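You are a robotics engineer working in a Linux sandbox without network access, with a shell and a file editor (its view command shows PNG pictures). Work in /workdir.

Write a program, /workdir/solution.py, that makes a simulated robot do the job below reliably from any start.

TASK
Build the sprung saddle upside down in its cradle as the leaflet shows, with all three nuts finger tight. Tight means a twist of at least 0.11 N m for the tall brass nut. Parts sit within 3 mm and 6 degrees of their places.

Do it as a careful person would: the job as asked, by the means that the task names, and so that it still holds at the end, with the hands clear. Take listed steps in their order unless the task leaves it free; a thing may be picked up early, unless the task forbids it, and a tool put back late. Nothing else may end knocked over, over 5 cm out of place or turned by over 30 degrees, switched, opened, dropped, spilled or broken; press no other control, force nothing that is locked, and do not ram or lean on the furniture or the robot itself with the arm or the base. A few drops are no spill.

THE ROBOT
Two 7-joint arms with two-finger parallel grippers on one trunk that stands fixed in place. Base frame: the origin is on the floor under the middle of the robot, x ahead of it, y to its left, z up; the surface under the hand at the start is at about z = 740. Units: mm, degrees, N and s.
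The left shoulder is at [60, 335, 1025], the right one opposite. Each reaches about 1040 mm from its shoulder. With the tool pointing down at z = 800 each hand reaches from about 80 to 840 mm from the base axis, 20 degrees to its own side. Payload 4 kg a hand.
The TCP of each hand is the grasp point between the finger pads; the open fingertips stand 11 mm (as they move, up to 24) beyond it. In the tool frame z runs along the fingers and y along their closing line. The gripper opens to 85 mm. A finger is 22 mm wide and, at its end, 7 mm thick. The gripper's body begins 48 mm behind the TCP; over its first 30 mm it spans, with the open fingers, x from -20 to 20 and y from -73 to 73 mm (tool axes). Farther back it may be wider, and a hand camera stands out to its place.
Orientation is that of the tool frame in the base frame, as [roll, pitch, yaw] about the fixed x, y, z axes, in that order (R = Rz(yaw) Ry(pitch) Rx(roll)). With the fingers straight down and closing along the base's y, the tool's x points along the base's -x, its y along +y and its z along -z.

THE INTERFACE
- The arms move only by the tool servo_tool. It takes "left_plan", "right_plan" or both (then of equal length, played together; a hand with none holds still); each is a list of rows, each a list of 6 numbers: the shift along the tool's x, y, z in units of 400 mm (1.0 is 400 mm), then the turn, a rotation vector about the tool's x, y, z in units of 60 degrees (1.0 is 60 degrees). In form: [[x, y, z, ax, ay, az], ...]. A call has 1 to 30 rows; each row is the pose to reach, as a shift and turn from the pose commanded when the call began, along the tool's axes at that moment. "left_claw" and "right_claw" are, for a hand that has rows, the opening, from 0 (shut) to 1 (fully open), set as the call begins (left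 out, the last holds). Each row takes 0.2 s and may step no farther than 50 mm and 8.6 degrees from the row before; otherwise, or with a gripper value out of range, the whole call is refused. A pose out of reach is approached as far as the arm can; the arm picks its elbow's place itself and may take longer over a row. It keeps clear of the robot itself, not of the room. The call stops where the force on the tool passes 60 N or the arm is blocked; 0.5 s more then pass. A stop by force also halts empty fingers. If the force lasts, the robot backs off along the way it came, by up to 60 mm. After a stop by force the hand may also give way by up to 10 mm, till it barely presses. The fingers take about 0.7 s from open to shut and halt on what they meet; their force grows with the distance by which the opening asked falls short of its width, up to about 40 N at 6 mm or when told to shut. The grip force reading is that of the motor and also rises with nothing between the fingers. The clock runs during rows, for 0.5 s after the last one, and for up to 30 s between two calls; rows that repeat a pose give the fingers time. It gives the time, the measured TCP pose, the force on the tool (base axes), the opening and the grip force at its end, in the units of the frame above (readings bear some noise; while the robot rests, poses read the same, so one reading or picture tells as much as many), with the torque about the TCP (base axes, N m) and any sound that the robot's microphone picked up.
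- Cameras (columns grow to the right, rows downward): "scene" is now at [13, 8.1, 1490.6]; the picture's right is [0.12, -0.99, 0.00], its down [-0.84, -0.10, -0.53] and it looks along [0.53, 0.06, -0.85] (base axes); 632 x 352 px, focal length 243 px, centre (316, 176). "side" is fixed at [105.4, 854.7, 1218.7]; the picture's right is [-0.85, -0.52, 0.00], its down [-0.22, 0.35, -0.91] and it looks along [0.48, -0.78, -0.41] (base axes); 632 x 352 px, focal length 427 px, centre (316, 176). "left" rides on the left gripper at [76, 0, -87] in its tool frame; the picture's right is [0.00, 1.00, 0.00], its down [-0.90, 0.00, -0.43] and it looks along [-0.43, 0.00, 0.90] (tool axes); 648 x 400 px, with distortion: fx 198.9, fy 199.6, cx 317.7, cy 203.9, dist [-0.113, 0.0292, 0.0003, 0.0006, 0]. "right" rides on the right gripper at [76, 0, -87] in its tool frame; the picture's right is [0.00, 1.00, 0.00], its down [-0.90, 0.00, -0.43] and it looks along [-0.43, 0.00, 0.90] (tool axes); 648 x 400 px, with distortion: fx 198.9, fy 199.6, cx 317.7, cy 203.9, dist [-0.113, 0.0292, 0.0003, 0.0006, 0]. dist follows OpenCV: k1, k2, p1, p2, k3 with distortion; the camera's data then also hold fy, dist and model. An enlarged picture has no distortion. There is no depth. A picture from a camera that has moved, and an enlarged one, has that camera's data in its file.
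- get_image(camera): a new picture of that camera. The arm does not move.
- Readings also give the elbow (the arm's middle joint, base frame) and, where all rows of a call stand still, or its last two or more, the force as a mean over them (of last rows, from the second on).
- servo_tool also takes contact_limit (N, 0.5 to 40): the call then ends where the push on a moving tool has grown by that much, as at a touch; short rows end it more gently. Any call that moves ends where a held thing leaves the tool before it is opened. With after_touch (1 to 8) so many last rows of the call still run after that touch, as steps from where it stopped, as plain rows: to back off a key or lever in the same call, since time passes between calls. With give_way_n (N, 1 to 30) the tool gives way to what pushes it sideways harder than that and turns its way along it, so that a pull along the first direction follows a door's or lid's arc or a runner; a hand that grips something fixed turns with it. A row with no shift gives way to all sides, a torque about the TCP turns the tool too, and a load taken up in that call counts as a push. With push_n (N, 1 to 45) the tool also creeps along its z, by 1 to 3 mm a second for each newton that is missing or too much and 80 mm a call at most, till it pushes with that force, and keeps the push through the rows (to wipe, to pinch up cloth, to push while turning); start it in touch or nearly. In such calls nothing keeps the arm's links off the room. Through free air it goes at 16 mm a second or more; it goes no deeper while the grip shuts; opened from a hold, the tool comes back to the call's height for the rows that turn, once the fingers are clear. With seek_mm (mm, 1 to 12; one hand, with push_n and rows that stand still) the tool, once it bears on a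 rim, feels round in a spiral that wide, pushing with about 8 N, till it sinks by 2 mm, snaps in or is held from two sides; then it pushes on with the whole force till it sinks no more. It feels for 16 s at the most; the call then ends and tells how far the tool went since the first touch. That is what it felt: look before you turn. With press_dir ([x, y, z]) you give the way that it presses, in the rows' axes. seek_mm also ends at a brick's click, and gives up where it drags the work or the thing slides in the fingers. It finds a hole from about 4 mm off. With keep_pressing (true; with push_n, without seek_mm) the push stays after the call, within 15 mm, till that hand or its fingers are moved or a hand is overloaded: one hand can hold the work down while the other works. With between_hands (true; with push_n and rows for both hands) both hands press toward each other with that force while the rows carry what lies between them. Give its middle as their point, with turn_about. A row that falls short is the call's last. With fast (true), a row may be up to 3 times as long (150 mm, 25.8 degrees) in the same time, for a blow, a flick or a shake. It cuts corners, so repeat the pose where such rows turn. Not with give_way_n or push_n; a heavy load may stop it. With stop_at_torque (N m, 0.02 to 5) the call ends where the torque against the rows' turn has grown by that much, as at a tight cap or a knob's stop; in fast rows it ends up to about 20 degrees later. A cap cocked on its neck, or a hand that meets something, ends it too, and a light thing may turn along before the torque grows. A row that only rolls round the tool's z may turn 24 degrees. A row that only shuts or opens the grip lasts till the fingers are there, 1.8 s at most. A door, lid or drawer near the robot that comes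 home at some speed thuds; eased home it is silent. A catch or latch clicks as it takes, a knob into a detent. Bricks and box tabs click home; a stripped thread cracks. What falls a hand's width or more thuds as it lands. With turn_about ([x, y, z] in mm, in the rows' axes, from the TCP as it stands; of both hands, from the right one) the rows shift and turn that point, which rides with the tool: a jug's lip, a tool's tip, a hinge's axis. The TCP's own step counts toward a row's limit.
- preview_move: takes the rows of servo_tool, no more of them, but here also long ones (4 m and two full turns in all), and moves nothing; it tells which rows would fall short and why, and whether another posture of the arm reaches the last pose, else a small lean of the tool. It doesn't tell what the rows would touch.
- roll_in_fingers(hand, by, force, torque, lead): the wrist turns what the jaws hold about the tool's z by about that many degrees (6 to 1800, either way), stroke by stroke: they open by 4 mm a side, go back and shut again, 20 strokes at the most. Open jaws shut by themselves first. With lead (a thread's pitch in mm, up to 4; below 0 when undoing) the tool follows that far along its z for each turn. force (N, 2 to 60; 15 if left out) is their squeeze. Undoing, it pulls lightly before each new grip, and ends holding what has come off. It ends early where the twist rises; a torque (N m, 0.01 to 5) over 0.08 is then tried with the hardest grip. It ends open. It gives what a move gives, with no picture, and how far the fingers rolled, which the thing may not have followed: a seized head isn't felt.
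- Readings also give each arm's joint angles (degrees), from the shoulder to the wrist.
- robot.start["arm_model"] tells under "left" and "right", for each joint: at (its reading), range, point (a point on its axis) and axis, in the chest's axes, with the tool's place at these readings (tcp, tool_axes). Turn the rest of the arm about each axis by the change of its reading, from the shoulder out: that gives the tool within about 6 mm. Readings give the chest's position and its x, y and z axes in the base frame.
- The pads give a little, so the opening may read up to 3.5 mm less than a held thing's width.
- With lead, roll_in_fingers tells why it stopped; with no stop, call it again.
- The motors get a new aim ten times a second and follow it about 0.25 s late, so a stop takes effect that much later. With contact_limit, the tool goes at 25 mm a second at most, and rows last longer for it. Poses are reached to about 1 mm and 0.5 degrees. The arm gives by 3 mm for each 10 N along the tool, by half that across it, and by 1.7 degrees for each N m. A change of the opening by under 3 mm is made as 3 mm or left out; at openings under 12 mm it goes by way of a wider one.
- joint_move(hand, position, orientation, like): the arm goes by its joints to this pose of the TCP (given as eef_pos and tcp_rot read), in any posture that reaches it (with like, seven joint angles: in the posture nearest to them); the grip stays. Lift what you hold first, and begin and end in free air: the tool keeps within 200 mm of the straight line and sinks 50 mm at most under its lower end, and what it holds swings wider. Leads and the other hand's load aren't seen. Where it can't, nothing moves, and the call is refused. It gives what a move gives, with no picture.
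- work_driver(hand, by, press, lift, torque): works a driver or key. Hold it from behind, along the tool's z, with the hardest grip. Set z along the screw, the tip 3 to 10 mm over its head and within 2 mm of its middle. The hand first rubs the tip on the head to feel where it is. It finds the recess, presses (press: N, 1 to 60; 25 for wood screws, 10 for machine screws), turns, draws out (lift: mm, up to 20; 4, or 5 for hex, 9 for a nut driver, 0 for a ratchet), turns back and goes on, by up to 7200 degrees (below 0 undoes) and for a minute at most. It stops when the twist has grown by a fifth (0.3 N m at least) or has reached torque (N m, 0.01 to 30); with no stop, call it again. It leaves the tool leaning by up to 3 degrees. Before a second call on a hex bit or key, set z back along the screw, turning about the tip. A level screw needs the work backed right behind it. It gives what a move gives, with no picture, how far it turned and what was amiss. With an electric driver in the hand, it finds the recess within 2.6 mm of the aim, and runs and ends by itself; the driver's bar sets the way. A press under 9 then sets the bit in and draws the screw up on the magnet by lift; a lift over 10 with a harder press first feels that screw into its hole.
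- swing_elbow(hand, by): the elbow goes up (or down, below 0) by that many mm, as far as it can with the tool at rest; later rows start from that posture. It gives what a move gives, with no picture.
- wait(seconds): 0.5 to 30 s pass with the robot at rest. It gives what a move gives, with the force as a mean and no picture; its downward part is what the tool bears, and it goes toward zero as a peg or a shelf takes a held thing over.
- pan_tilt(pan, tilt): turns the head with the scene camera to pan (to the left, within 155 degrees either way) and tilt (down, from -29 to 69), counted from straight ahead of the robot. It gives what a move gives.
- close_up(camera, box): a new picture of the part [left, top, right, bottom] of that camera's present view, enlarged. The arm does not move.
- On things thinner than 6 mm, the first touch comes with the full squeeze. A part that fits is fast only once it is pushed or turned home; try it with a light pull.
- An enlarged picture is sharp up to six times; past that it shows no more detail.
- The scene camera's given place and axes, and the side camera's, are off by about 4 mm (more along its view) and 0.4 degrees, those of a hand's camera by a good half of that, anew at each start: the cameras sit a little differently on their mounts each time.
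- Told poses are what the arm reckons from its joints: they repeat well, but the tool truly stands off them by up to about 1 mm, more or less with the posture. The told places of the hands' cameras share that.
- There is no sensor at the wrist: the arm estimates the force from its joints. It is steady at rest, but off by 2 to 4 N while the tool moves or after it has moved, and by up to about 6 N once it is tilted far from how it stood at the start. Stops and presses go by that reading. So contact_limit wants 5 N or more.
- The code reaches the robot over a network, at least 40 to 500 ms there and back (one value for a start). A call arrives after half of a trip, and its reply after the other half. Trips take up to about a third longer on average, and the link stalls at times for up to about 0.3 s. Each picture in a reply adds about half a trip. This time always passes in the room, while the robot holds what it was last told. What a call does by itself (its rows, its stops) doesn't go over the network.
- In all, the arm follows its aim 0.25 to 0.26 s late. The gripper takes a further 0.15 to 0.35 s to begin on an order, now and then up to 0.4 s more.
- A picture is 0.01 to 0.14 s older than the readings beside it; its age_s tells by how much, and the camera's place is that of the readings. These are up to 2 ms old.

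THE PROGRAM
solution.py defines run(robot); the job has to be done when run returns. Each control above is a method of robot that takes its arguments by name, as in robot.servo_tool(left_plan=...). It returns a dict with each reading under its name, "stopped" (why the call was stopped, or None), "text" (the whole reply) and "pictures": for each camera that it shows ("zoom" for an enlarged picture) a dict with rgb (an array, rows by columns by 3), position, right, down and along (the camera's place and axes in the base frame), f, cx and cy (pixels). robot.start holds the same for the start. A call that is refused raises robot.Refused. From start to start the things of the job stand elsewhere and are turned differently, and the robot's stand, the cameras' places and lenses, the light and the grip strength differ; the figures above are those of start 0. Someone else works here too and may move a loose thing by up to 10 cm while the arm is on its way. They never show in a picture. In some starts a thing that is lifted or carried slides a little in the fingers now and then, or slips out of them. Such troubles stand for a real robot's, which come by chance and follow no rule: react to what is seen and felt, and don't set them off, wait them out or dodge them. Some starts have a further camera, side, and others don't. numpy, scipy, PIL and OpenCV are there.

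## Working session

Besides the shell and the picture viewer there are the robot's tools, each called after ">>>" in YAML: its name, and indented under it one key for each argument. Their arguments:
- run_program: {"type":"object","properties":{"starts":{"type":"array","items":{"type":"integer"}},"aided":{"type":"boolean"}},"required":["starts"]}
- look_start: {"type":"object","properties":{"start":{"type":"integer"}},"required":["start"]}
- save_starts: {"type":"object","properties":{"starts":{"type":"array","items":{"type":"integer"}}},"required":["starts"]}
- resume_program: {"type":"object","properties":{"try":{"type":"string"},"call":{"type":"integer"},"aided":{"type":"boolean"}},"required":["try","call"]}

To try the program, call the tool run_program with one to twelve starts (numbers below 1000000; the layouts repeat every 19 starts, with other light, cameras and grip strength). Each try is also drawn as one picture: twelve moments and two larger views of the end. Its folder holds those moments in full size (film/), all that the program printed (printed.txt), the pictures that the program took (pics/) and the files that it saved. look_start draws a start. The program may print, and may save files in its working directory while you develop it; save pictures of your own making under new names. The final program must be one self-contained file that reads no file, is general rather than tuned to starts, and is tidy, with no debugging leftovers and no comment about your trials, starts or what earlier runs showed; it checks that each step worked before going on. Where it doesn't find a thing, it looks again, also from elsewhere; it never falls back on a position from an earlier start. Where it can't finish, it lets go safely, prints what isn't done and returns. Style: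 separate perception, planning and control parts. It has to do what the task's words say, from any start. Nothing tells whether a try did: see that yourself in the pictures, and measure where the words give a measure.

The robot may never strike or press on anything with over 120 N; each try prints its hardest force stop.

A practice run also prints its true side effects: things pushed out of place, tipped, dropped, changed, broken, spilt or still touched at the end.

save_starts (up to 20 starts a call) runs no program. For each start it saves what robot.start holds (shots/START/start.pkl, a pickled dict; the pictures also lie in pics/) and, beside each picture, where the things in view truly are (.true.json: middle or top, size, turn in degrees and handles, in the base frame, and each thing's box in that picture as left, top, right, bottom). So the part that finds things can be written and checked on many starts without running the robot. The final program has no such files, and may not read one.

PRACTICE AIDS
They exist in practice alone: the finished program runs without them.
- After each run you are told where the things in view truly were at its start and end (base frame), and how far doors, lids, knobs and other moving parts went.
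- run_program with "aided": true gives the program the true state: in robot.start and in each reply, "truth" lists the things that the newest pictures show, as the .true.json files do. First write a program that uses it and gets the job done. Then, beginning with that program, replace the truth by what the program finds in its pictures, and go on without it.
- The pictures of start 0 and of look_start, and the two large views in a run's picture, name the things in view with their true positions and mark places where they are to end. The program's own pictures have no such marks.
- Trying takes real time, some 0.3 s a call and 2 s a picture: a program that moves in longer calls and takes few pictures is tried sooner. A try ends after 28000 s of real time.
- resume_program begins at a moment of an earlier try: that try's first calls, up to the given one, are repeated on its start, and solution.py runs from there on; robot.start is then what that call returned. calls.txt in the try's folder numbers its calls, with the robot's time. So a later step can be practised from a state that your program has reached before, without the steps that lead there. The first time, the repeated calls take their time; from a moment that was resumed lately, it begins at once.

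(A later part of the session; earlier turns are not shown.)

```bash
cd /workdir; mkdir -p dev; cat > dev/summ.py <<'E'
import json,glob,pickle,numpy as np
for s in range(19):
    seen={}
    for f in glob.glob(f'shots/{s}/pics/*.true.json'):
        for t in json.load(open(f))['things']:
            seen[(t['name'],tuple(t['centre']))]=t
    d=pickle.load(open(f'shots/{s}/start.pkl','rb'))
    print('== start',s,list(d['pictures']),d['left_eef_pos'],d['left_tcp_rot'],d['right_eef_pos'],d['right_tcp_rot'],d['chest position'],d['head pan, tilt'])
    for k in sorted(seen):
        t=seen[k]; print('   ',t['name'],t['centre'],t['size'],t['yaw'],t['tilt'],t['foot_top_z'])
E
python3 dev/summ.py
```

```text
== start 0 ['scene', 'right', 'left', 'side'] [430.4, 162.3, 1097.5] [-180.0, 0.0, -179.9] [525.9, -364.7, 1012.3] [-179.9, 0.1, -179.8] [-0.0, 0.0, 1024.8] [6.7, 58.0]
    black rail frame [500.0, 340.0, 780.0] [199.0, 133.0, 42.0] 0.0 0 [759.0, 801.0]
    black spring seat [555.0, -115.0, 765.0] [46.0, 46.0, 8.0] -90.0 0 [761.0, 769.0]
    black spring seat [625.0, -115.0, 765.0] [46.0, 46.0, 8.0] -90.0 0 [761.0, 769.0]
    brown saddle top [555.0, 95.0, 803.0] [260.0, 205.0, 109.0] -90.0 0 [749.0, 858.0]
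    chrome coil spring [362.0, -105.0, 769.0] [42.0, 42.0, 46.0] 72.0 20 [738.0, 799.0]
    chrome coil spring [443.0, -380.0, 763.0] [42.0, 42.0, 46.0] 80.0 0 [740.0, 786.0]
    orange buffer [388.0, 57.0, 767.0] [23.0, 23.0, 36.0] -4.0 0 [749.0, 785.0]
    orange buffer [400.0, -167.0, 767.0] [23.0, 23.0, 36.0] 150.0 0 [749.0, 785.0]
    red reflector bracket [505.0, 480.0, 778.0] [24.0, 133.0, 34.0] -90.0 0 [761.0, 795.0]
    saddle job board [525.0, 95.0, 768.0] [820.0, 300.0, 56.0] -90.0 0 [740.0, 796.0]
    silver spring cap [555.0, -190.0, 764.0] [46.0, 46.0, 7.0] -90.0 0 [761.0, 768.0]
    silver spring cap [625.0, -190.0, 764.0] [46.0, 46.0, 7.0] -90.0 0 [761.0, 768.0]
    tall brass nut [484.0, -235.0, 754.0] [14.0, 16.0, 11.0] -132.0 0 [749.0, 760.0]
    tall brass nut [496.0, -86.0, 754.0] [14.0, 16.0, 11.0] -149.0 0 [749.0, 760.0]
    tall brass nut [649.0, -298.0, 754.0] [14.0, 16.0, 11.0] 105.0 0 [749.0, 760.0]
    white nose bush [640.0, -364.0, 751.0] [22.0, 22.0, 22.0] -25.0 0 [740.0, 762.0]
== start 1 ['scene', 'right', 'left', 'side'] [450.3, 93.5, 1048.7] [-180.0, 0.0, -179.9] [467.5, -277.8, 1020.9] [180.0, 0.0, -180.0] [-0.0, 0.2, 1024.9] [22.8, 60.0]
    black rail frame [400.0, 340.0, 780.0] [199.0, 133.0, 42.0] 0.0 0 [759.0, 801.0]
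    black spring seat [455.0, -115.0, 765.0] [46.0, 46.0, 8.0] -90.0 0 [761.0, 769.0]
    black spring seat [525.0, -115.0, 765.0] [46.0, 46.0, 8.0] -90.0 0 [761.0, 769.0]
    brown saddle top [455.0, 95.0, 803.0] [260.0, 205.0, 109.0] -90.0 0 [749.0, 858.0]
    chrome coil spring [280.0, -71.0, 772.0] [42.0, 42.0, 46.0] -10.0 0 [749.0, 795.0]
    chrome coil spring [320.0, -268.0, 772.0] [42.0, 42.0, 46.0] -146.0 0 [749.0, 795.0]
    orange buffer [243.0, -257.0, 758.0] [23.0, 23.0, 36.0] -93.0 0 [740.0, 776.0]
    orange buffer [425.0, -359.0, 758.0] [23.0, 23.0, 36.0] -2.0 0 [740.0, 776.0]
    red reflector bracket [405.0, 480.0, 778.0] [24.0, 133.0, 34.0] -90.0 0 [761.0, 795.0]
    saddle job board [425.0, 95.0, 768.0] [820.0, 300.0, 56.0] -90.0 0 [740.0, 796.0]
    silver spring cap [455.0, -190.0, 764.0] [46.0, 46.0, 7.0] -90.0 0 [761.0, 768.0]
    silver spring cap [525.0, -190.0, 764.0] [46.0, 46.0, 7.0] -90.0 0 [761.0, 768.0]
    tall brass nut [460.0, -256.0, 754.0] [14.0, 16.0, 11.0] 59.0 0 [749.0, 760.0]
    tall brass nut [584.0, -192.0, 749.0] [14.0, 16.0, 11.0] -143.0 39 [739.0, 760.0]
    tall brass nut [628.0, -141.0, 745.0] [14.0, 16.0, 11.0] 44.0 0 [740.0, 751.0]
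    white nose bush [563.0, -314.0, 760.0] [22.0, 22.0, 22.0] 60.0 0 [749.0, 771.0]
== start 2 ['scene', 'right', 'left', 'side'] [448.7, 100.2, 1034.5] [-180.0, 0.0, 180.0] [424.2, -340.1, 1106.3] [179.9, 0.2, -179.9] [0.1, -0.1, 1024.7] [5.2, 61.6]
    black rail frame [400.0, 290.0, 780.0] [199.0, 133.0, 42.0] 0.0 0 [759.0, 801.0]
    black spring seat [455.0, -165.0, 765.0] [46.0, 46.0, 8.0] -90.0 0 [761.0, 769.0]
    black spring seat [525.0, -165.0, 765.0] [46.0, 46.0, 8.0] -90.0 0 [761.0, 769.0]
    brown saddle top [455.0, 45.0, 803.0] [260.0, 205.0, 109.0] -90.0 0 [749.0, 858.0]
    chrome coil spring [393.0, -162.0, 772.0] [42.0, 42.0, 46.0] -76.0 0 [749.0, 795.0]
    chrome coil spring [468.0, -383.0, 768.0] [42.0, 42.0, 46.0] 1.0 16 [740.0, 796.0]
    orange buffer [249.0, -48.0, 751.0] [23.0, 23.0, 36.0] -95.0 90 [735.0, 767.0]
    orange buffer [251.0, 157.0, 758.0] [23.0, 23.0, 36.0] 117.0 0 [740.0, 776.0]
    red reflector bracket [405.0, 430.0, 778.0] [24.0, 133.0, 34.0] -90.0 0 [761.0, 795.0]
    saddle job board [425.0, 45.0, 768.0] [820.0, 300.0, 56.0] -90.0 0 [740.0, 796.0]
    silver spring cap [455.0, -240.0, 764.0] [46.0, 46.0, 7.0] -90.0 0 [761.0, 768.0]
    silver spring cap [525.0, -240.0, 764.0] [46.0, 46.0, 7.0] -90.0 0 [761.0, 768.0]
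    tall brass nut [251.0, -356.0, 745.0] [14.0, 16.0, 11.0] 74.0 180 [740.0, 751.0]
    tall brass nut [311.0, -118.0, 754.0] [14.0, 16.0, 11.0] 145.0 0 [749.0, 760.0]
    tall brass nut [698.0, -283.0, 745.0] [14.0, 16.0, 11.0] 24.0 0 [740.0, 751.0]
    white nose bush [455.0, -329.0, 760.0] [22.0, 22.0, 22.0] 161.0 0 [749.0, 771.0]
== start 3 ['scene', 'right', 'left', 'side'] [437.7, 141.8, 1108.9] [180.0, 0.0, -179.9] [474.7, -264.6, 1016.9] [180.0, 0.0, -180.0] [-0.1, -0.1, 1024.8] [15.4, 62.2]
    black rail frame [450.0, 340.0, 780.0] [199.0, 133.0, 42.0] 0.0 0 [759.0, 801.0]
    black spring seat [505.0, -115.0, 765.0] [46.0, 46.0, 8.0] -90.0 0 [761.0, 769.0]
    black spring seat [575.0, -115.0, 765.0] [46.0, 46.0, 8.0] -90.0 0 [761.0, 769.0]
    brown saddle top [505.0, 95.0, 803.0] [260.0, 205.0, 109.0] -90.0 0 [749.0, 858.0]
    chrome coil spring [477.0, -271.0, 772.0] [42.0, 42.0, 46.0] 174.0 0 [749.0, 795.0]
    chrome coil spring [623.0, -256.0, 772.0] [42.0, 42.0, 46.0] -97.0 0 [749.0, 795.0]
    orange buffer [368.0, 216.0, 767.0] [23.0, 23.0, 36.0] 50.0 0 [749.0, 785.0]
    orange buffer [673.0, -171.0, 758.0] [23.0, 23.0, 36.0] -73.0 0 [740.0, 776.0]
    red reflector bracket [455.0, 480.0, 778.0] [24.0, 133.0, 34.0] -90.0 0 [761.0, 795.0]
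    saddle job board [475.0, 95.0, 768.0] [820.0, 300.0, 56.0] -90.0 0 [740.0, 796.0]
    silver spring cap [505.0, -190.0, 764.0] [46.0, 46.0, 7.0] -90.0 0 [761.0, 768.0]
    silver spring cap [575.0, -190.0, 764.0] [46.0, 46.0, 7.0] -90.0 0 [761.0, 768.0]
    tall brass nut [289.0, -251.0, 745.0] [14.0, 16.0, 11.0] 86.0 0 [740.0, 751.0]
    tall brass nut [316.0, -284.0, 749.0] [14.0, 16.0, 11.0] 166.0 44 [740.0, 758.0]
    tall brass nut [622.0, -89.0, 754.0] [14.0, 16.0, 11.0] 68.0 0 [749.0, 760.0]
    white nose bush [296.0, -94.0, 751.0] [22.0, 22.0, 22.0] 144.0 0 [740.0, 762.0]
== start 4 ['scene', 'right', 'left', 'side'] [513.8, 176.4, 1004.8] [180.0, 0.0, 180.0] [487.4, -240.4, 1041.3] [180.0, 0.1, 180.0] [0.1, 0.0, 1024.6] [5.5, 56.2]
    black rail frame [450.0, 340.0, 780.0] [199.0, 133.0, 42.0] 0.0 0 [759.0, 801.0]
    black spring seat [505.0, -115.0, 765.0] [46.0, 46.0, 8.0] -90.0 0 [761.0, 769.0]
    black spring seat [575.0, -115.0, 765.0] [46.0, 46.0, 8.0] -90.0 0 [761.0, 769.0]
    brown saddle top [505.0, 95.0, 803.0] [260.0, 205.0, 109.0] -90.0 0 [749.0, 858.0]
    chrome coil spring [357.0, -66.0, 772.0] [42.0, 42.0, 46.0] 51.0 0 [749.0, 795.0]
    chrome coil spring [439.0, -350.0, 763.0] [42.0, 42.0, 46.0] 21.0 0 [740.0, 786.0]
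    orange buffer [413.0, -127.0, 767.0] [23.0, 23.0, 36.0] 45.0 0 [749.0, 785.0]
    orange buffer [619.0, -247.0, 767.0] [23.0, 23.0, 36.0] -140.0 0 [749.0, 785.0]
    red reflector bracket [455.0, 480.0, 778.0] [24.0, 133.0, 34.0] -90.0 0 [761.0, 795.0]
    saddle job board [475.0, 95.0, 768.0] [820.0, 300.0, 56.0] -90.0 0 [740.0, 796.0]
    silver spring cap [505.0, -190.0, 764.0] [46.0, 46.0, 7.0] -90.0 0 [761.0, 768.0]
    silver spring cap [575.0, -190.0, 764.0] [46.0, 46.0, 7.0] -90.0 0 [761.0, 768.0]
    tall brass nut [368.0, -152.0, 754.0] [14.0, 16.0, 11.0] -99.0 0 [749.0, 760.0]
    tall brass nut [427.0, -216.0, 754.0] [14.0, 16.0, 11.0] -144.0 0 [749.0, 760.0]
    tall brass nut [766.0, -187.0, 745.0] [14.0, 16.0, 11.0] -100.0 0 [740.0, 751.0]
    white nose bush [357.0, -6.0, 760.0] [22.0, 22.0, 22.0] -129.0 0 [749.0, 771.0]
== start 5 ['scene', 'right', 'left', 'side'] [374.8, 33.8, 1020.7] [180.0, -0.1, -180.0] [532.6, -544.9, 1027.0] [-180.0, 0.1, -180.0] [0.0, 0.1, 1024.9] [-11.9, 59.1]
    black rail frame [400.0, 190.0, 780.0] [199.0, 133.0, 42.0] 0.0 0 [759.0, 801.0]
    black spring seat [455.0, -265.0, 765.0] [46.0, 46.0, 8.0] -90.0 0 [761.0, 769.0]
    black spring seat [525.0, -265.0, 765.0] [46.0, 46.0, 8.0] -90.0 0 [761.0, 769.0]
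    brown saddle top [455.0, -55.0, 803.0] [260.0, 205.0, 109.0] -90.0 0 [749.0, 858.0]
    chrome coil spring [352.0, -340.0, 772.0] [42.0, 42.0, 46.0] -56.0 0 [749.0, 795.0]
    chrome coil spring [588.0, -431.0, 769.0] [42.0, 42.0, 46.0] 42.0 20 [737.0, 800.0]
    orange buffer [277.0, -236.0, 767.0] [23.0, 23.0, 36.0] 16.0 0 [749.0, 785.0]
    orange buffer [348.0, -497.0, 751.0] [23.0, 23.0, 36.0] 168.0 90 [737.0, 765.0]
    red reflector bracket [405.0, 330.0, 778.0] [24.0, 133.0, 34.0] -90.0 0 [761.0, 795.0]
    saddle job board [425.0, -55.0, 768.0] [820.0, 300.0, 56.0] -90.0 0 [740.0, 796.0]
    silver spring cap [455.0, -340.0, 764.0] [46.0, 46.0, 7.0] -90.0 0 [761.0, 768.0]
    silver spring cap [525.0, -340.0, 764.0] [46.0, 46.0, 7.0] -90.0 0 [761.0, 768.0]
    tall brass nut [288.0, -166.0, 754.0] [14.0, 16.0, 11.0] -165.0 0 [749.0, 760.0]
    tall brass nut [402.0, -498.0, 745.0] [14.0, 16.0, 11.0] 10.0 0 [740.0, 751.0]
    tall brass nut [446.0, -433.0, 754.0] [14.0, 16.0, 11.0] -128.0 0 [749.0, 760.0]
    white nose bush [495.0, -553.0, 751.0] [22.0, 22.0, 22.0] -87.0 0 [740.0, 762.0]
== start 6 ['scene', 'right', 'left', 'side'] [376.4, 12.3, 1111.8] [-179.9, 0.1, -179.9] [463.1, -422.6, 1029.8] [179.9, 0.0, -179.9] [0.0, -0.0, 1024.8] [0.1, 58.2]
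    black rail frame [450.0, 240.0, 780.0] [199.0, 133.0, 42.0] 0.0 0 [759.0, 801.0]
    black spring seat [505.0, -215.0, 765.0] [46.0, 46.0, 8.0] -90.0 0 [761.0, 769.0]
    black spring seat [575.0, -215.0, 765.0] [46.0, 46.0, 8.0] -90.0 0 [761.0, 769.0]
    brown saddle top [505.0, -5.0, 803.0] [260.0, 205.0, 109.0] -90.0 0 [749.0, 858.0]
    chrome coil spring [320.0, -406.0, 769.0] [42.0, 42.0, 46.0] -82.0 22 [738.0, 800.0]
    chrome coil spring [645.0, -388.0, 768.0] [42.0, 42.0, 46.0] -165.0 15 [739.0, 796.0]
    orange buffer [373.0, 13.0, 767.0] [23.0, 23.0, 36.0] -163.0 0 [749.0, 785.0]
    orange buffer [529.0, -472.0, 758.0] [23.0, 23.0, 36.0] -173.0 0 [740.0, 776.0]
    red reflector bracket [455.0, 380.0, 778.0] [24.0, 133.0, 34.0] -90.0 0 [761.0, 795.0]
    saddle job board [475.0, -5.0, 768.0] [820.0, 300.0, 56.0] -90.0 0 [740.0, 796.0]
    silver spring cap [505.0, -290.0, 764.0] [46.0, 46.0, 7.0] -90.0 0 [761.0, 768.0]
    silver spring cap [575.0, -290.0, 764.0] [46.0, 46.0, 7.0] -90.0 0 [761.0, 768.0]
    tall brass nut [307.0, -191.0, 747.0] [14.0, 16.0, 11.0] -86.0 90 [740.0, 754.0]
    tall brass nut [352.0, -323.0, 754.0] [14.0, 16.0, 11.0] 45.0 0 [749.0, 760.0]
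    tall brass nut [426.0, -177.0, 754.0] [14.0, 16.0, 11.0] 96.0 0 [749.0, 760.0]
    white nose bush [422.0, -467.0, 751.0] [22.0, 22.0, 22.0] -131.0 0 [740.0, 762.0]
== start 7 ['scene', 'right', 'left', 'side'] [526.6, 133.5, 1017.0] [179.9, 0.0, -180.0] [443.0, -314.7, 1091.9] [-180.0, 0.0, 180.0] [0.1, 0.0, 1024.9] [1.1, 59.1]
    black rail frame [450.0, 290.0, 780.0] [199.0, 133.0, 42.0] 0.0 0 [759.0, 801.0]
    black spring seat [505.0, -165.0, 765.0] [46.0, 46.0, 8.0] -90.0 0 [761.0, 769.0]
    black spring seat [575.0, -165.0, 765.0] [46.0, 46.0, 8.0] -90.0 0 [761.0, 769.0]
    brown saddle top [505.0, 45.0, 803.0] [260.0, 205.0, 109.0] -90.0 0 [749.0, 858.0]
    chrome coil spring [311.0, -81.0, 769.0] [42.0, 42.0, 46.0] -144.0 19 [737.0, 800.0]
    chrome coil spring [555.0, -303.0, 772.0] [42.0, 42.0, 46.0] -100.0 0 [749.0, 795.0]
    orange buffer [300.0, 77.0, 751.0] [23.0, 23.0, 36.0] -95.0 90 [735.0, 767.0]
    orange buffer [416.0, -352.0, 767.0] [23.0, 23.0, 36.0] -85.0 0 [749.0, 785.0]
    red reflector bracket [455.0, 430.0, 778.0] [24.0, 133.0, 34.0] -90.0 0 [761.0, 795.0]
    saddle job board [475.0, 45.0, 768.0] [820.0, 300.0, 56.0] -90.0 0 [740.0, 796.0]
    silver spring cap [505.0, -240.0, 764.0] [46.0, 46.0, 7.0] -90.0 0 [761.0, 768.0]
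    silver spring cap [575.0, -240.0, 764.0] [46.0, 46.0, 7.0] -90.0 0 [761.0, 768.0]
    tall brass nut [297.0, -187.0, 745.0] [14.0, 16.0, 11.0] 53.0 0 [740.0, 751.0]
    tall brass nut [433.0, -423.0, 745.0] [14.0, 16.0, 11.0] -137.0 0 [740.0, 751.0]
    tall brass nut [615.0, -310.0, 754.0] [14.0, 16.0, 11.0] 160.0 0 [749.0, 760.0]
    white nose bush [662.0, -401.0, 751.0] [22.0, 22.0, 22.0] -172.0 0 [740.0, 762.0]
== start 8 ['scene', 'right', 'left', 'side'] [464.3, 282.0, 1061.7] [-180.0, 0.1, 180.0] [525.4, -138.4, 1025.4] [179.8, 0.0, -179.9] [0.1, -0.0, 1024.9] [17.2, 61.6]
    black rail frame [400.0, 390.0, 780.0] [199.0, 133.0, 42.0] 0.0 0 [759.0, 801.0]
    black spring seat [455.0, -65.0, 765.0] [46.0, 46.0, 8.0] -90.0 0 [761.0, 769.0]
    black spring seat [525.0, -65.0, 765.0] [46.0, 46.0, 8.0] -90.0 0 [761.0, 769.0]
    brown saddle top [455.0, 145.0, 803.0] [260.0, 205.0, 109.0] -90.0 0 [749.0, 858.0]
    chrome coil spring [303.0, 146.0, 772.0] [42.0, 42.0, 46.0] -2.0 0 [749.0, 795.0]
    chrome coil spring [669.0, -218.0, 763.0] [42.0, 42.0, 46.0] -175.0 0 [740.0, 786.0]
    orange buffer [305.0, -155.0, 767.0] [23.0, 23.0, 36.0] -157.0 0 [749.0, 785.0]
    orange buffer [416.0, -330.0, 758.0] [23.0, 23.0, 36.0] -81.0 0 [740.0, 776.0]
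    red reflector bracket [405.0, 530.0, 778.0] [24.0, 133.0, 34.0] -90.0 0 [761.0, 795.0]
    saddle job board [425.0, 145.0, 768.0] [820.0, 300.0, 56.0] -90.0 0 [740.0, 796.0]
    silver spring cap [455.0, -140.0, 764.0] [46.0, 46.0, 7.0] -90.0 0 [761.0, 768.0]
    silver spring cap [525.0, -140.0, 764.0] [46.0, 46.0, 7.0] -90.0 0 [761.0, 768.0]
    tall brass nut [286.0, -20.0, 754.0] [14.0, 16.0, 11.0] 138.0 0 [749.0, 760.0]
    tall brass nut [371.0, -193.0, 754.0] [14.0, 16.0, 11.0] -79.0 0 [749.0, 760.0]
    tall brass nut [471.0, -319.0, 745.0] [14.0, 16.0, 11.0] 147.0 0 [740.0, 751.0]
    white nose bush [696.0, -154.0, 751.0] [22.0, 22.0, 22.0] 147.0 0 [740.0, 762.0]
== start 9 ['scene', 'right', 'left', 'side'] [543.5, 8.0, 1103.7] [180.0, 0.0, -179.9] [471.2, -413.4, 1011.7] [179.9, 0.0, 180.0] [-0.1, 0.0, 1024.9] [-11.1, 59.2]
    black rail frame [350.0, 190.0, 780.0] [199.0, 133.0, 42.0] 0.0 0 [759.0, 801.0]
    black spring seat [405.0, -265.0, 765.0] [46.0, 46.0, 8.0] -90.0 0 [761.0, 769.0]
    black spring seat [475.0, -265.0, 765.0] [46.0, 46.0, 8.0] -90.0 0 [761.0, 769.0]
    brown saddle top [405.0, -55.0, 803.0] [260.0, 205.0, 109.0] -90.0 0 [749.0, 858.0]
    chrome coil spring [238.0, -196.0, 772.0] [42.0, 42.0, 46.0] 114.0 0 [749.0, 795.0]
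    chrome coil spring [326.0, -230.0, 772.0] [42.0, 42.0, 46.0] -77.0 0 [749.0, 795.0]
    orange buffer [267.0, -116.0, 767.0] [23.0, 23.0, 36.0] 109.0 0 [749.0, 785.0]
    orange buffer [579.0, -363.0, 758.0] [23.0, 23.0, 36.0] -13.0 0 [740.0, 776.0]
    red reflector bracket [355.0, 330.0, 778.0] [24.0, 133.0, 34.0] -90.0 0 [761.0, 795.0]
    saddle leaflet [679.0, -87.0, 873.0] [420.0, 193.0, 265.0] -90.0 0 [740.0, 1005.0]
    silver spring cap [405.0, -340.0, 764.0] [46.0, 46.0, 7.0] -90.0 0 [761.0, 768.0]
    silver spring cap [475.0, -340.0, 764.0] [46.0, 46.0, 7.0] -90.0 0 [761.0, 768.0]
    tall brass nut [235.0, -404.0, 754.0] [14.0, 16.0, 11.0] -34.0 0 [749.0, 760.0]
    tall brass nut [269.0, -479.0, 747.0] [14.0, 16.0, 11.0] 0.0 90 [740.0, 754.0]
    tall brass nut [653.0, -408.0, 745.0] [14.0, 16.0, 11.0] 76.0 0 [740.0, 751.0]
    white nose bush [385.0, -445.0, 760.0] [22.0, 22.0, 22.0] 91.0 0 [749.0, 771.0]
== start 10 ['scene', 'right', 'left', 'side'] [450.7, 90.2, 1077.3] [-180.0, 0.0, -180.0] [420.9, -185.9, 1083.0] [-180.0, 0.1, -180.0] [0.1, 0.0, 1024.9] [4.6, 58.6]
    black rail frame [500.0, 290.0, 780.0] [199.0, 133.0, 42.0] 0.0 0 [759.0, 801.0]
    black spring seat [555.0, -165.0, 765.0] [46.0, 46.0, 8.0] -90.0 0 [761.0, 769.0]
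    black spring seat [625.0, -165.0, 765.0] [46.0, 46.0, 8.0] -90.0 0 [761.0, 769.0]
    brown saddle top [555.0, 45.0, 803.0] [260.0, 205.0, 109.0] -90.0 0 [749.0, 858.0]
    chrome coil spring [353.0, -72.0, 763.0] [42.0, 42.0, 46.0] 161.0 0 [740.0, 786.0]
    chrome coil spring [613.0, -421.0, 763.0] [42.0, 42.0, 46.0] 66.0 0 [740.0, 786.0]
    orange buffer [349.0, -259.0, 758.0] [23.0, 23.0, 36.0] -150.0 0 [740.0, 776.0]
    orange buffer [422.0, 21.0, 767.0] [23.0, 23.0, 36.0] 17.0 0 [749.0, 785.0]
    red reflector bracket [505.0, 430.0, 778.0] [24.0, 133.0, 34.0] -90.0 0 [761.0, 795.0]
    saddle job board [525.0, 45.0, 768.0] [820.0, 300.0, 56.0] -90.0 0 [740.0, 796.0]
    silver spring cap [555.0, -240.0, 764.0] [46.0, 46.0, 7.0] -90.0 0 [761.0, 768.0]
    silver spring cap [625.0, -240.0, 764.0] [46.0, 46.0, 7.0] -90.0 0 [761.0, 768.0]
    tall brass nut [429.0, -156.0, 754.0] [14.0, 16.0, 11.0] 21.0 0 [749.0, 760.0]
    tall brass nut [492.0, -286.0, 754.0] [14.0, 16.0, 11.0] 148.0 0 [749.0, 760.0]
    tall brass nut [689.0, -268.0, 747.0] [14.0, 16.0, 11.0] 98.0 90 [740.0, 754.0]
    white nose bush [674.0, -331.0, 760.0] [22.0, 22.0, 22.0] 141.0 0 [749.0, 771.0]
== start 11 ['scene', 'right', 'left', 'side'] [525.8, 135.0, 1017.3] [180.0, 0.0, -180.0] [465.5, -280.3, 1056.8] [179.9, 0.0, 180.0] [0.0, 0.0, 1024.7] [8.4, 58.6]
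    black rail frame [450.0, 390.0, 780.0] [199.0, 133.0, 42.0] 0.0 0 [759.0, 801.0]
    black spring seat [505.0, -65.0, 765.0] [46.0, 46.0, 8.0] -90.0 0 [761.0, 769.0]
    black spring seat [575.0, -65.0, 765.0] [46.0, 46.0, 8.0] -90.0 0 [761.0, 769.0]
    brown saddle top [505.0, 145.0, 803.0] [260.0, 205.0, 109.0] -90.0 0 [749.0, 858.0]
    chrome coil spring [377.0, -296.0, 763.0] [42.0, 42.0, 46.0] 122.0 0 [740.0, 786.0]
    chrome coil spring [502.0, -285.0, 768.0] [42.0, 42.0, 46.0] -37.0 15 [738.0, 797.0]
    orange buffer [346.0, 184.0, 767.0] [23.0, 23.0, 36.0] 8.0 0 [749.0, 785.0]
    orange buffer [598.0, -211.0, 767.0] [23.0, 23.0, 36.0] -87.0 0 [749.0, 785.0]
    red reflector bracket [455.0, 530.0, 778.0] [24.0, 133.0, 34.0] -90.0 0 [761.0, 795.0]
    saddle job board [475.0, 145.0, 768.0] [820.0, 300.0, 56.0] -90.0 0 [740.0, 796.0]
    silver spring cap [505.0, -140.0, 764.0] [46.0, 46.0, 7.0] -90.0 0 [761.0, 768.0]
    silver spring cap [575.0, -140.0, 764.0] [46.0, 46.0, 7.0] -90.0 0 [761.0, 768.0]
    tall brass nut [333.0, -107.0, 754.0] [14.0, 16.0, 11.0] 175.0 0 [749.0, 760.0]
    tall brass nut [400.0, -81.0, 754.0] [14.0, 16.0, 11.0] 57.0 0 [749.0, 760.0]
    tall brass nut [524.0, -190.0, 754.0] [14.0, 16.0, 11.0] -136.0 0 [749.0, 760.0]
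    white nose bush [609.0, -263.0, 760.0] [22.0, 22.0, 22.0] 125.0 0 [749.0, 771.0]
== start 12 ['scene', 'right', 'left', 'side'] [435.3, 147.7, 1091.2] [180.0, 0.0, 180.0] [415.0, -198.7, 1077.3] [179.9, 0.1, 179.9] [0.1, 0.1, 1024.9] [5.5, 60.7]
    black rail frame [450.0, 390.0, 780.0] [199.0, 133.0, 42.0] 0.0 0 [759.0, 801.0]
    black spring seat [505.0, -65.0, 765.0] [46.0, 46.0, 8.0] -90.0 0 [761.0, 769.0]
    black spring seat [575.0, -65.0, 765.0] [46.0, 46.0, 8.0] -90.0 0 [761.0, 769.0]
    brown saddle top [505.0, 145.0, 803.0] [260.0, 205.0, 109.0] -90.0 0 [749.0, 858.0]
    chrome coil spring [307.0, -51.0, 768.0] [42.0, 42.0, 46.0] 118.0 16 [738.0, 798.0]
    chrome coil spring [501.0, -308.0, 760.0] [42.0, 42.0, 46.0] -166.0 90 [735.0, 786.0]
    orange buffer [296.0, 80.0, 758.0] [23.0, 23.0, 36.0] -126.0 0 [740.0, 776.0]
    orange buffer [363.0, 155.0, 767.0] [23.0, 23.0, 36.0] -99.0 0 [749.0, 785.0]
    red reflector bracket [455.0, 530.0, 778.0] [24.0, 133.0, 34.0] -90.0 0 [761.0, 795.0]
    saddle job board [475.0, 145.0, 768.0] [820.0, 300.0, 56.0] -90.0 0 [740.0, 796.0]
    silver spring cap [505.0, -140.0, 764.0] [46.0, 46.0, 7.0] -90.0 0 [761.0, 768.0]
    silver spring cap [575.0, -140.0, 764.0] [46.0, 46.0, 7.0] -90.0 0 [761.0, 768.0]
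    tall brass nut [399.0, -282.0, 747.0] [14.0, 16.0, 11.0] -13.0 90 [737.0, 758.0]
    tall brass nut [458.0, -122.0, 754.0] [14.0, 16.0, 11.0] -16.0 0 [749.0, 760.0]
    tall brass nut [624.0, -219.0, 754.0] [14.0, 16.0, 11.0] -28.0 0 [749.0, 760.0]
    white nose bush [333.0, -313.0, 751.0] [22.0, 22.0, 22.0] 45.0 0 [740.0, 762.0]
== start 13 ['scene', 'right', 'left', 'side'] [454.0, 73.5, 1091.6] [-179.9, 0.0, -179.9] [438.5, -320.1, 1048.1] [179.9, 0.0, -179.9] [-0.1, -0.0, 1024.8] [-1.5, 57.8]
    black rail frame [400.0, 290.0, 780.0] [199.0, 133.0, 42.0] 0.0 0 [759.0, 801.0]
    black spring seat [455.0, -165.0, 765.0] [46.0, 46.0, 8.0] -90.0 0 [761.0, 769.0]
    black spring seat [525.0, -165.0, 765.0] [46.0, 46.0, 8.0] -90.0 0 [761.0, 769.0]
    brown saddle top [455.0, 45.0, 803.0] [260.0, 205.0, 109.0] -90.0 0 [749.0, 858.0]
    chrome coil spring [308.0, -294.0, 772.0] [42.0, 42.0, 46.0] -165.0 0 [749.0, 795.0]
    chrome coil spring [309.0, -33.0, 772.0] [42.0, 42.0, 46.0] 137.0 0 [749.0, 795.0]
    orange buffer [568.0, -410.0, 758.0] [23.0, 23.0, 36.0] -68.0 0 [740.0, 776.0]
    orange buffer [720.0, -318.0, 758.0] [23.0, 23.0, 36.0] -148.0 0 [740.0, 776.0]
    red reflector bracket [405.0, 430.0, 778.0] [24.0, 133.0, 34.0] -90.0 0 [761.0, 795.0]
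    saddle job board [425.0, 45.0, 768.0] [820.0, 300.0, 56.0] -90.0 0 [740.0, 796.0]
    silver spring cap [455.0, -240.0, 764.0] [46.0, 46.0, 7.0] -90.0 0 [761.0, 768.0]
    silver spring cap [525.0, -240.0, 764.0] [46.0, 46.0, 7.0] -90.0 0 [761.0, 768.0]
    tall brass nut [366.0, -309.0, 754.0] [14.0, 16.0, 11.0] 157.0 0 [749.0, 760.0]
    tall brass nut [523.0, -108.0, 754.0] [14.0, 16.0, 11.0] 93.0 0 [749.0, 760.0]
    tall brass nut [529.0, -310.0, 754.0] [14.0, 16.0, 11.0] -92.0 0 [749.0, 760.0]
    white nose bush [696.0, -202.0, 751.0] [22.0, 22.0, 22.0] 170.0 0 [740.0, 762.0]
== start 14 ['scene', 'right', 'left', 'side'] [375.2, 31.8, 1033.5] [180.0, 0.0, -179.9] [512.9, -389.7, 1071.6] [180.0, 0.1, -179.9] [-0.0, -0.1, 1024.9] [0.9, 57.8]
    black rail frame [450.0, 290.0, 780.0] [199.0, 133.0, 42.0] 0.0 0 [759.0, 801.0]
    black spring seat [505.0, -165.0, 765.0] [46.0, 46.0, 8.0] -90.0 0 [761.0, 769.0]
    black spring seat [575.0, -165.0, 765.0] [46.0, 46.0, 8.0] -90.0 0 [761.0, 769.0]
    brown saddle top [505.0, 45.0, 803.0] [260.0, 205.0, 109.0] -90.0 0 [749.0, 858.0]
    chrome coil spring [301.0, -257.0, 767.0] [42.0, 42.0, 46.0] 99.0 13 [739.0, 795.0]
    chrome coil spring [555.0, -423.0, 763.0] [42.0, 42.0, 46.0] 147.0 0 [740.0, 786.0]
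    orange buffer [350.0, 51.0, 767.0] [23.0, 23.0, 36.0] -32.0 0 [749.0, 785.0]
    orange buffer [407.0, -336.0, 767.0] [23.0, 23.0, 36.0] -109.0 0 [749.0, 785.0]
    red reflector bracket [455.0, 430.0, 778.0] [24.0, 133.0, 34.0] -90.0 0 [761.0, 795.0]
    saddle job board [475.0, 45.0, 768.0] [820.0, 300.0, 56.0] -90.0 0 [740.0, 796.0]
    silver spring cap [505.0, -240.0, 764.0] [46.0, 46.0, 7.0] -90.0 0 [761.0, 768.0]
    silver spring cap [575.0, -240.0, 764.0] [46.0, 46.0, 7.0] -90.0 0 [761.0, 768.0]
    tall brass nut [337.0, -190.0, 754.0] [14.0, 16.0, 11.0] 119.0 0 [749.0, 760.0]
    tall brass nut [388.0, -411.0, 745.0] [14.0, 16.0, 11.0] -132.0 0 [740.0, 751.0]
    tall brass nut [596.0, -338.0, 754.0] [14.0, 16.0, 11.0] 10.0 0 [749.0, 760.0]
    white nose bush [710.0, -256.0, 751.0] [22.0, 22.0, 22.0] -15.0 0 [740.0, 762.0]
== start 15 ['scene', 'right', 'left', 'side'] [424.7, 175.9, 1099.4] [-180.0, 0.0, 180.0] [418.0, -193.8, 1084.6] [179.9, 0.0, 179.8] [-0.0, -0.1, 1024.8] [3.1, 56.5]
    black rail frame [500.0, 340.0, 780.0] [199.0, 133.0, 42.0] 0.0 0 [759.0, 801.0]
    black spring seat [555.0, -115.0, 765.0] [46.0, 46.0, 8.0] -90.0 0 [761.0, 769.0]
    black spring seat [625.0, -115.0, 765.0] [46.0, 46.0, 8.0] -90.0 0 [761.0, 769.0]
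    brown saddle top [555.0, 95.0, 803.0] [260.0, 205.0, 109.0] -90.0 0 [749.0, 858.0]
    chrome coil spring [362.0, -253.0, 769.0] [42.0, 42.0, 46.0] -103.0 21 [738.0, 799.0]
    chrome coil spring [493.0, -265.0, 772.0] [42.0, 42.0, 46.0] 60.0 0 [749.0, 795.0]
    orange buffer [429.0, -402.0, 758.0] [23.0, 23.0, 36.0] 53.0 0 [740.0, 776.0]
    orange buffer [747.0, -151.0, 758.0] [23.0, 23.0, 36.0] 8.0 0 [740.0, 776.0]
    red reflector bracket [505.0, 480.0, 778.0] [24.0, 133.0, 34.0] -90.0 0 [761.0, 795.0]
    saddle job board [525.0, 95.0, 768.0] [820.0, 300.0, 56.0] -90.0 0 [740.0, 796.0]
    silver spring cap [555.0, -190.0, 764.0] [46.0, 46.0, 7.0] -90.0 0 [761.0, 768.0]
    silver spring cap [625.0, -190.0, 764.0] [46.0, 46.0, 7.0] -90.0 0 [761.0, 768.0]
    tall brass nut [595.0, -64.0, 754.0] [14.0, 16.0, 11.0] -134.0 0 [749.0, 760.0]
    tall brass nut [648.0, -297.0, 754.0] [14.0, 16.0, 11.0] -168.0 0 [749.0, 760.0]
    tall brass nut [671.0, -123.0, 754.0] [14.0, 16.0, 11.0] 134.0 0 [749.0, 760.0]
    white nose bush [420.0, -4.0, 760.0] [22.0, 22.0, 22.0] 134.0 0 [749.0, 771.0]
== start 16 ['scene', 'right', 'left', 'side'] [373.7, 45.1, 1030.3] [180.0, 0.0, -179.9] [421.6, -343.2, 1082.8] [180.0, 0.1, -180.0] [0.0, -0.2, 1024.8] [4.0, 55.3]
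    black rail frame [550.0, 290.0, 780.0] [199.0, 133.0, 42.0] 0.0 0 [759.0, 801.0]
    black spring seat [605.0, -165.0, 765.0] [46.0, 46.0, 8.0] -90.0 0 [761.0, 769.0]
    black spring seat [675.0, -165.0, 765.0] [46.0, 46.0, 8.0] -90.0 0 [761.0, 769.0]
    brown saddle top [605.0, 45.0, 803.0] [260.0, 205.0, 109.0] -90.0 0 [749.0, 858.0]
    chrome coil spring [410.0, -284.0, 768.0] [42.0, 42.0, 46.0] 170.0 18 [739.0, 797.0]
    chrome coil spring [745.0, -425.0, 763.0] [42.0, 42.0, 46.0] 97.0 0 [740.0, 786.0]
    orange buffer [410.0, -195.0, 758.0] [23.0, 23.0, 36.0] 108.0 0 [740.0, 776.0]
    orange buffer [481.0, -319.0, 767.0] [23.0, 23.0, 36.0] -102.0 0 [749.0, 785.0]
    red reflector bracket [555.0, 430.0, 778.0] [24.0, 133.0, 34.0] -90.0 0 [761.0, 795.0]
    saddle job board [575.0, 45.0, 768.0] [820.0, 300.0, 56.0] -90.0 0 [740.0, 796.0]
    silver spring cap [605.0, -240.0, 764.0] [46.0, 46.0, 7.0] -90.0 0 [761.0, 768.0]
    silver spring cap [675.0, -240.0, 764.0] [46.0, 46.0, 7.0] -90.0 0 [761.0, 768.0]
    tall brass nut [412.0, -98.0, 745.0] [14.0, 16.0, 11.0] -127.0 0 [740.0, 751.0]
    tall brass nut [537.0, -115.0, 754.0] [14.0, 16.0, 11.0] 76.0 0 [749.0, 760.0]
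    tall brass nut [789.0, -239.0, 745.0] [14.0, 16.0, 11.0] 29.0 0 [740.0, 751.0]
    white nose bush [643.0, -315.0, 760.0] [22.0, 22.0, 22.0] 18.0 0 [749.0, 771.0]
== start 17 ['scene', 'right', 'left', 'side'] [374.2, 38.2, 1032.4] [180.0, 0.0, -180.0] [519.6, -432.8, 1041.2] [180.0, 0.1, -179.9] [0.1, -0.2, 1024.7] [-9.1, 57.8]
    black rail frame [400.0, 240.0, 780.0] [199.0, 133.0, 42.0] 0.0 0 [759.0, 801.0]
    black spring seat [455.0, -215.0, 765.0] [46.0, 46.0, 8.0] -90.0 0 [761.0, 769.0]
    black spring seat [525.0, -215.0, 765.0] [46.0, 46.0, 8.0] -90.0 0 [761.0, 769.0]
    brown saddle top [455.0, -5.0, 803.0] [260.0, 205.0, 109.0] -90.0 0 [749.0, 858.0]
    chrome coil spring [300.0, -148.0, 772.0] [42.0, 42.0, 46.0] -89.0 0 [749.0, 795.0]
    chrome coil spring [344.0, -474.0, 763.0] [42.0, 42.0, 46.0] 10.0 0 [740.0, 786.0]
    orange buffer [312.0, -13.0, 767.0] [23.0, 23.0, 36.0] 149.0 0 [749.0, 785.0]
    orange buffer [419.0, -350.0, 767.0] [23.0, 23.0, 36.0] 152.0 0 [749.0, 785.0]
    red reflector bracket [405.0, 380.0, 778.0] [24.0, 133.0, 34.0] -90.0 0 [761.0, 795.0]
    saddle job board [425.0, -5.0, 768.0] [820.0, 300.0, 56.0] -90.0 0 [740.0, 796.0]
    silver spring cap [455.0, -290.0, 764.0] [46.0, 46.0, 7.0] -90.0 0 [761.0, 768.0]
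    silver spring cap [525.0, -290.0, 764.0] [46.0, 46.0, 7.0] -90.0 0 [761.0, 768.0]
    tall brass nut [241.0, -216.0, 745.0] [14.0, 16.0, 11.0] -43.0 0 [740.0, 751.0]
    tall brass nut [303.0, -87.0, 754.0] [14.0, 16.0, 11.0] 17.0 0 [749.0, 760.0]
    tall brass nut [634.0, -402.0, 745.0] [14.0, 16.0, 11.0] 117.0 0 [740.0, 751.0]
    white nose bush [699.0, -288.0, 751.0] [22.0, 22.0, 22.0] -161.0 0 [740.0, 762.0]
== start 18 ['scene', 'right', 'left', 'side'] [437.6, 141.2, 1111.7] [-180.0, 0.0, -180.0] [436.8, -143.5, 1081.0] [179.9, 0.0, -180.0] [-0.1, 0.0, 1024.8] [9.1, 54.6]
    black rail frame [500.0, 390.0, 780.0] [199.0, 133.0, 42.0] 0.0 0 [759.0, 801.0]
    black spring seat [555.0, -65.0, 765.0] [46.0, 46.0, 8.0] -90.0 0 [761.0, 769.0]
    black spring seat [625.0, -65.0, 765.0] [46.0, 46.0, 8.0] -90.0 0 [761.0, 769.0]
    brown saddle top [555.0, 145.0, 803.0] [260.0, 205.0, 109.0] -90.0 0 [749.0, 858.0]
    chrome coil spring [391.0, -13.0, 772.0] [42.0, 42.0, 46.0] -3.0 0 [749.0, 795.0]
    chrome coil spring [793.0, -169.0, 763.0] [42.0, 42.0, 46.0] -52.0 0 [740.0, 786.0]
    orange buffer [383.0, 112.0, 767.0] [23.0, 23.0, 36.0] -95.0 0 [749.0, 785.0]
    orange buffer [422.0, -253.0, 767.0] [23.0, 23.0, 36.0] 103.0 0 [749.0, 785.0]
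    red reflector bracket [505.0, 530.0, 778.0] [24.0, 133.0, 34.0] -90.0 0 [761.0, 795.0]
    saddle job board [525.0, 145.0, 768.0] [820.0, 300.0, 56.0] -90.0 0 [740.0, 796.0]
    silver spring cap [555.0, -140.0, 764.0] [46.0, 46.0, 7.0] -90.0 0 [761.0, 768.0]
    silver spring cap [625.0, -140.0, 764.0] [46.0, 46.0, 7.0] -90.0 0 [761.0, 768.0]
    tall brass nut [493.0, -324.0, 745.0] [14.0, 16.0, 11.0] 121.0 0 [740.0, 751.0]
    tall brass nut [509.0, -115.0, 754.0] [14.0, 16.0, 11.0] 75.0 0 [749.0, 760.0]
    tall brass nut [670.0, -235.0, 754.0] [14.0, 16.0, 11.0] -110.0 0 [749.0, 760.0]
    white nose bush [363.0, -128.0, 751.0] [22.0, 22.0, 22.0] 23.0 0 [740.0, 762.0]
```

```bash
cd /workdir; cat > dev/mont.py <<'E'
import sys,cv2,numpy as np
def mont(files,cols,out,scale=1):
    ims=[cv2.imread(f) for f in files]
    h=max(i.shape[0] for i in ims); w=max(i.shape[1] for i in ims)
    rows=(len(ims)+cols-1)//cols
    M=np.zeros((rows*h,cols*w,3),np.uint8)
    for k,i in enumerate(ims):
        M[k//cols*h:k//cols*h+i.shape[0],k%cols*w:k%cols*w+i.shape[1]]=i
        cv2.putText(M,files[k][-28:],(k%cols*w+3,k//cols*h+14),0,0.45,(0,255,255),1)
    if scale!=1: M=cv2.resize(M,None,fx=scale,fy=scale,interpolation=cv2.INTER_AREA if scale<1 else cv2.INTER_CUBIC)
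    cv2.imwrite(out,M)
if __name__=='__main__':
    mont(sys.argv[4:],int(sys.argv[2]),sys.argv[1],float(sys.argv[3]))
E
python3 dev/mont.py dev/m1.png 3 1 shots/{0,1,2,3,4,5,6,7,8}/pics/000_scene.png;python3 dev/mont.py dev/m2.png 3 1 shots/{9,10,11,12,13,14,15,16,17,18}/pics/000_scene.png
```

```text
(no output)
```

View /workdir/dev/m1.png

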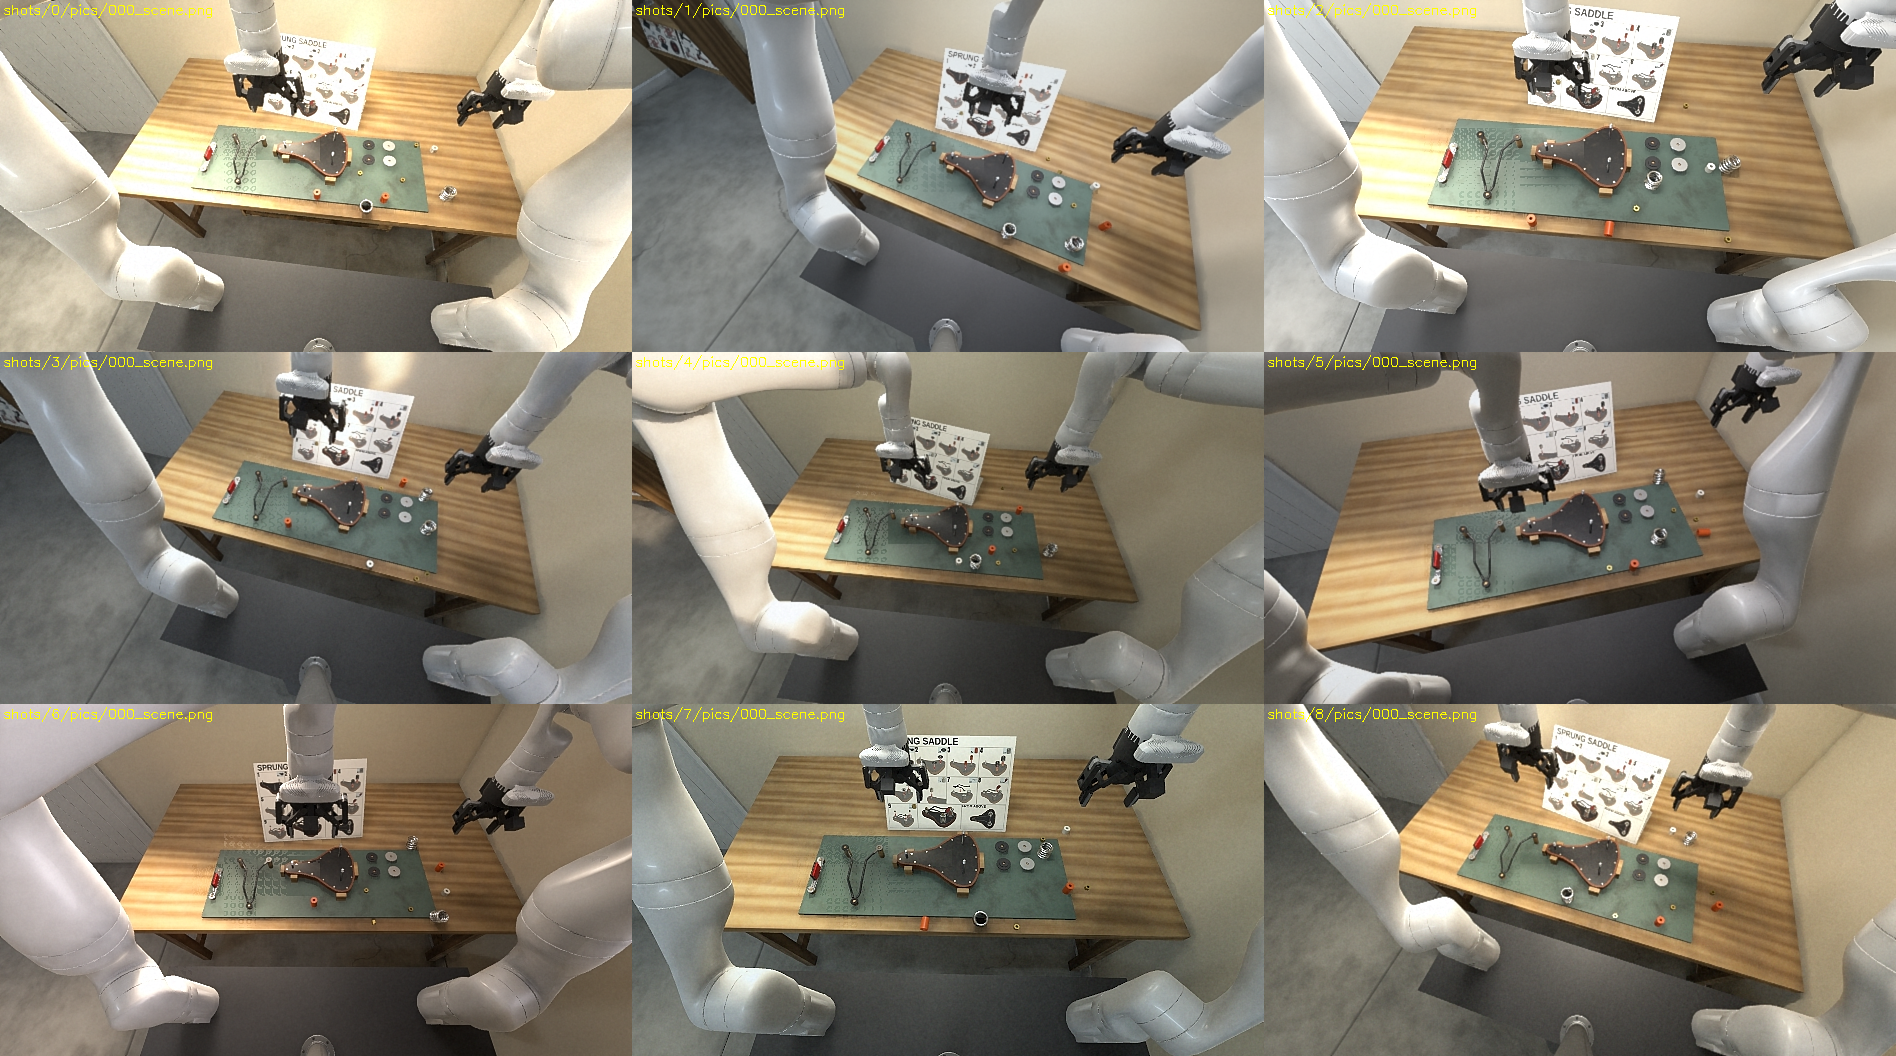

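```bash
cd /workdir; cat > dev/base.py <<'E'
import math, numpy as np, cv2
from scipy.spatial.transform import Rotation as Rot
def rpy(r): return Rot.from_euler('xyz', r, degrees=True).as_matrix()
def down(yaw=0., tilt=0.):
    # tool pointing down, camera toward robot at yaw 0
    return Rot.from_euler('z', yaw, degrees=True).as_matrix() @ Rot.from_euler('y', -tilt, degrees=True).as_matrix() @ np.diag([-1., 1, -1])
class Arm:
    def __init__(s, robot, side, st):
        s.robot, s.side, s.st = robot, side, st
        s.p = np.array(st['r'][side+'_eef_pos'], float); s.R = rpy(st['r'][side+'_tcp_rot'])
    def meas(s):
        return np.array(s.st['r'][s.side+'_eef_pos'], float), rpy(s.st['r'][s.side+'_tcp_rot'])
    def go(s, p, R=None, claw=None, step=40., hold=0, **kw):
        p = np.array(p, float); R = s.R if R is None else R
        d = s.R.T @ (p - s.p); rv = Rot.from_matrix(s.R.T @ R).as_rotvec(degrees=True)
        n = max(1, math.ceil(np.linalg.norm(d)/step), math.ceil(np.linalg.norm(rv)/8))
        assert n + hold <= 30
        rows = [list(d*k/n/400) + list(rv*k/n/60) for k in range(1, n+1)]
        rows += [rows[-1]]*hold
        a = {s.side+'_plan': rows, **kw}
        if claw is not None: a[s.side+'_claw'] = claw
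        r = s.robot.servo_tool(**a); s.st['r'] = r
        s.p, s.R = p, R
        if r['stopped']:
            s.p, s.R = s.meas()
        return r
E
cat dev/base.py > solution.py; cat >> solution.py <<'E'
def run(robot):
    st={'r':robot.start}
    L=Arm(robot,'left',st); R=Arm(robot,'right',st)
    r=L.go([430,420,1100]); print(r['text']); print(r.keys(), r['pictures'].keys())
    r=robot.pan_tilt(pan=3,tilt=40); print(r['text'])
    r=robot.get_image(camera='scene'); print(r['text'])
    r=robot.close_up(camera='scene',box=[240,100,400,230]); print(r['text']); print({k:(v if k!='rgb' else v.shape) for k,v in r['pictures']['zoom'].items()})
    r=L.go([660,130,1010],down(0,45)); print(r['text'])
    r=robot.get_image(camera='left'); print(r['text'])
    for b in ([120,0,320,130],[320,0,520,130],[120,110,320,240],[320,110,520,240]):
        r=robot.close_up(camera='left',box=b)
    print({k:(v if k!='rgb' else v.shape) for k,v in r['pictures']['zoom'].items()})
    for b in ([80,60,200,140],[170,55,290,135],[100,120,220,200],[190,110,310,190],[130,160,250,240]):
        r=robot.close_up(camera='side',box=b)
E
```

```text
(no output)
```

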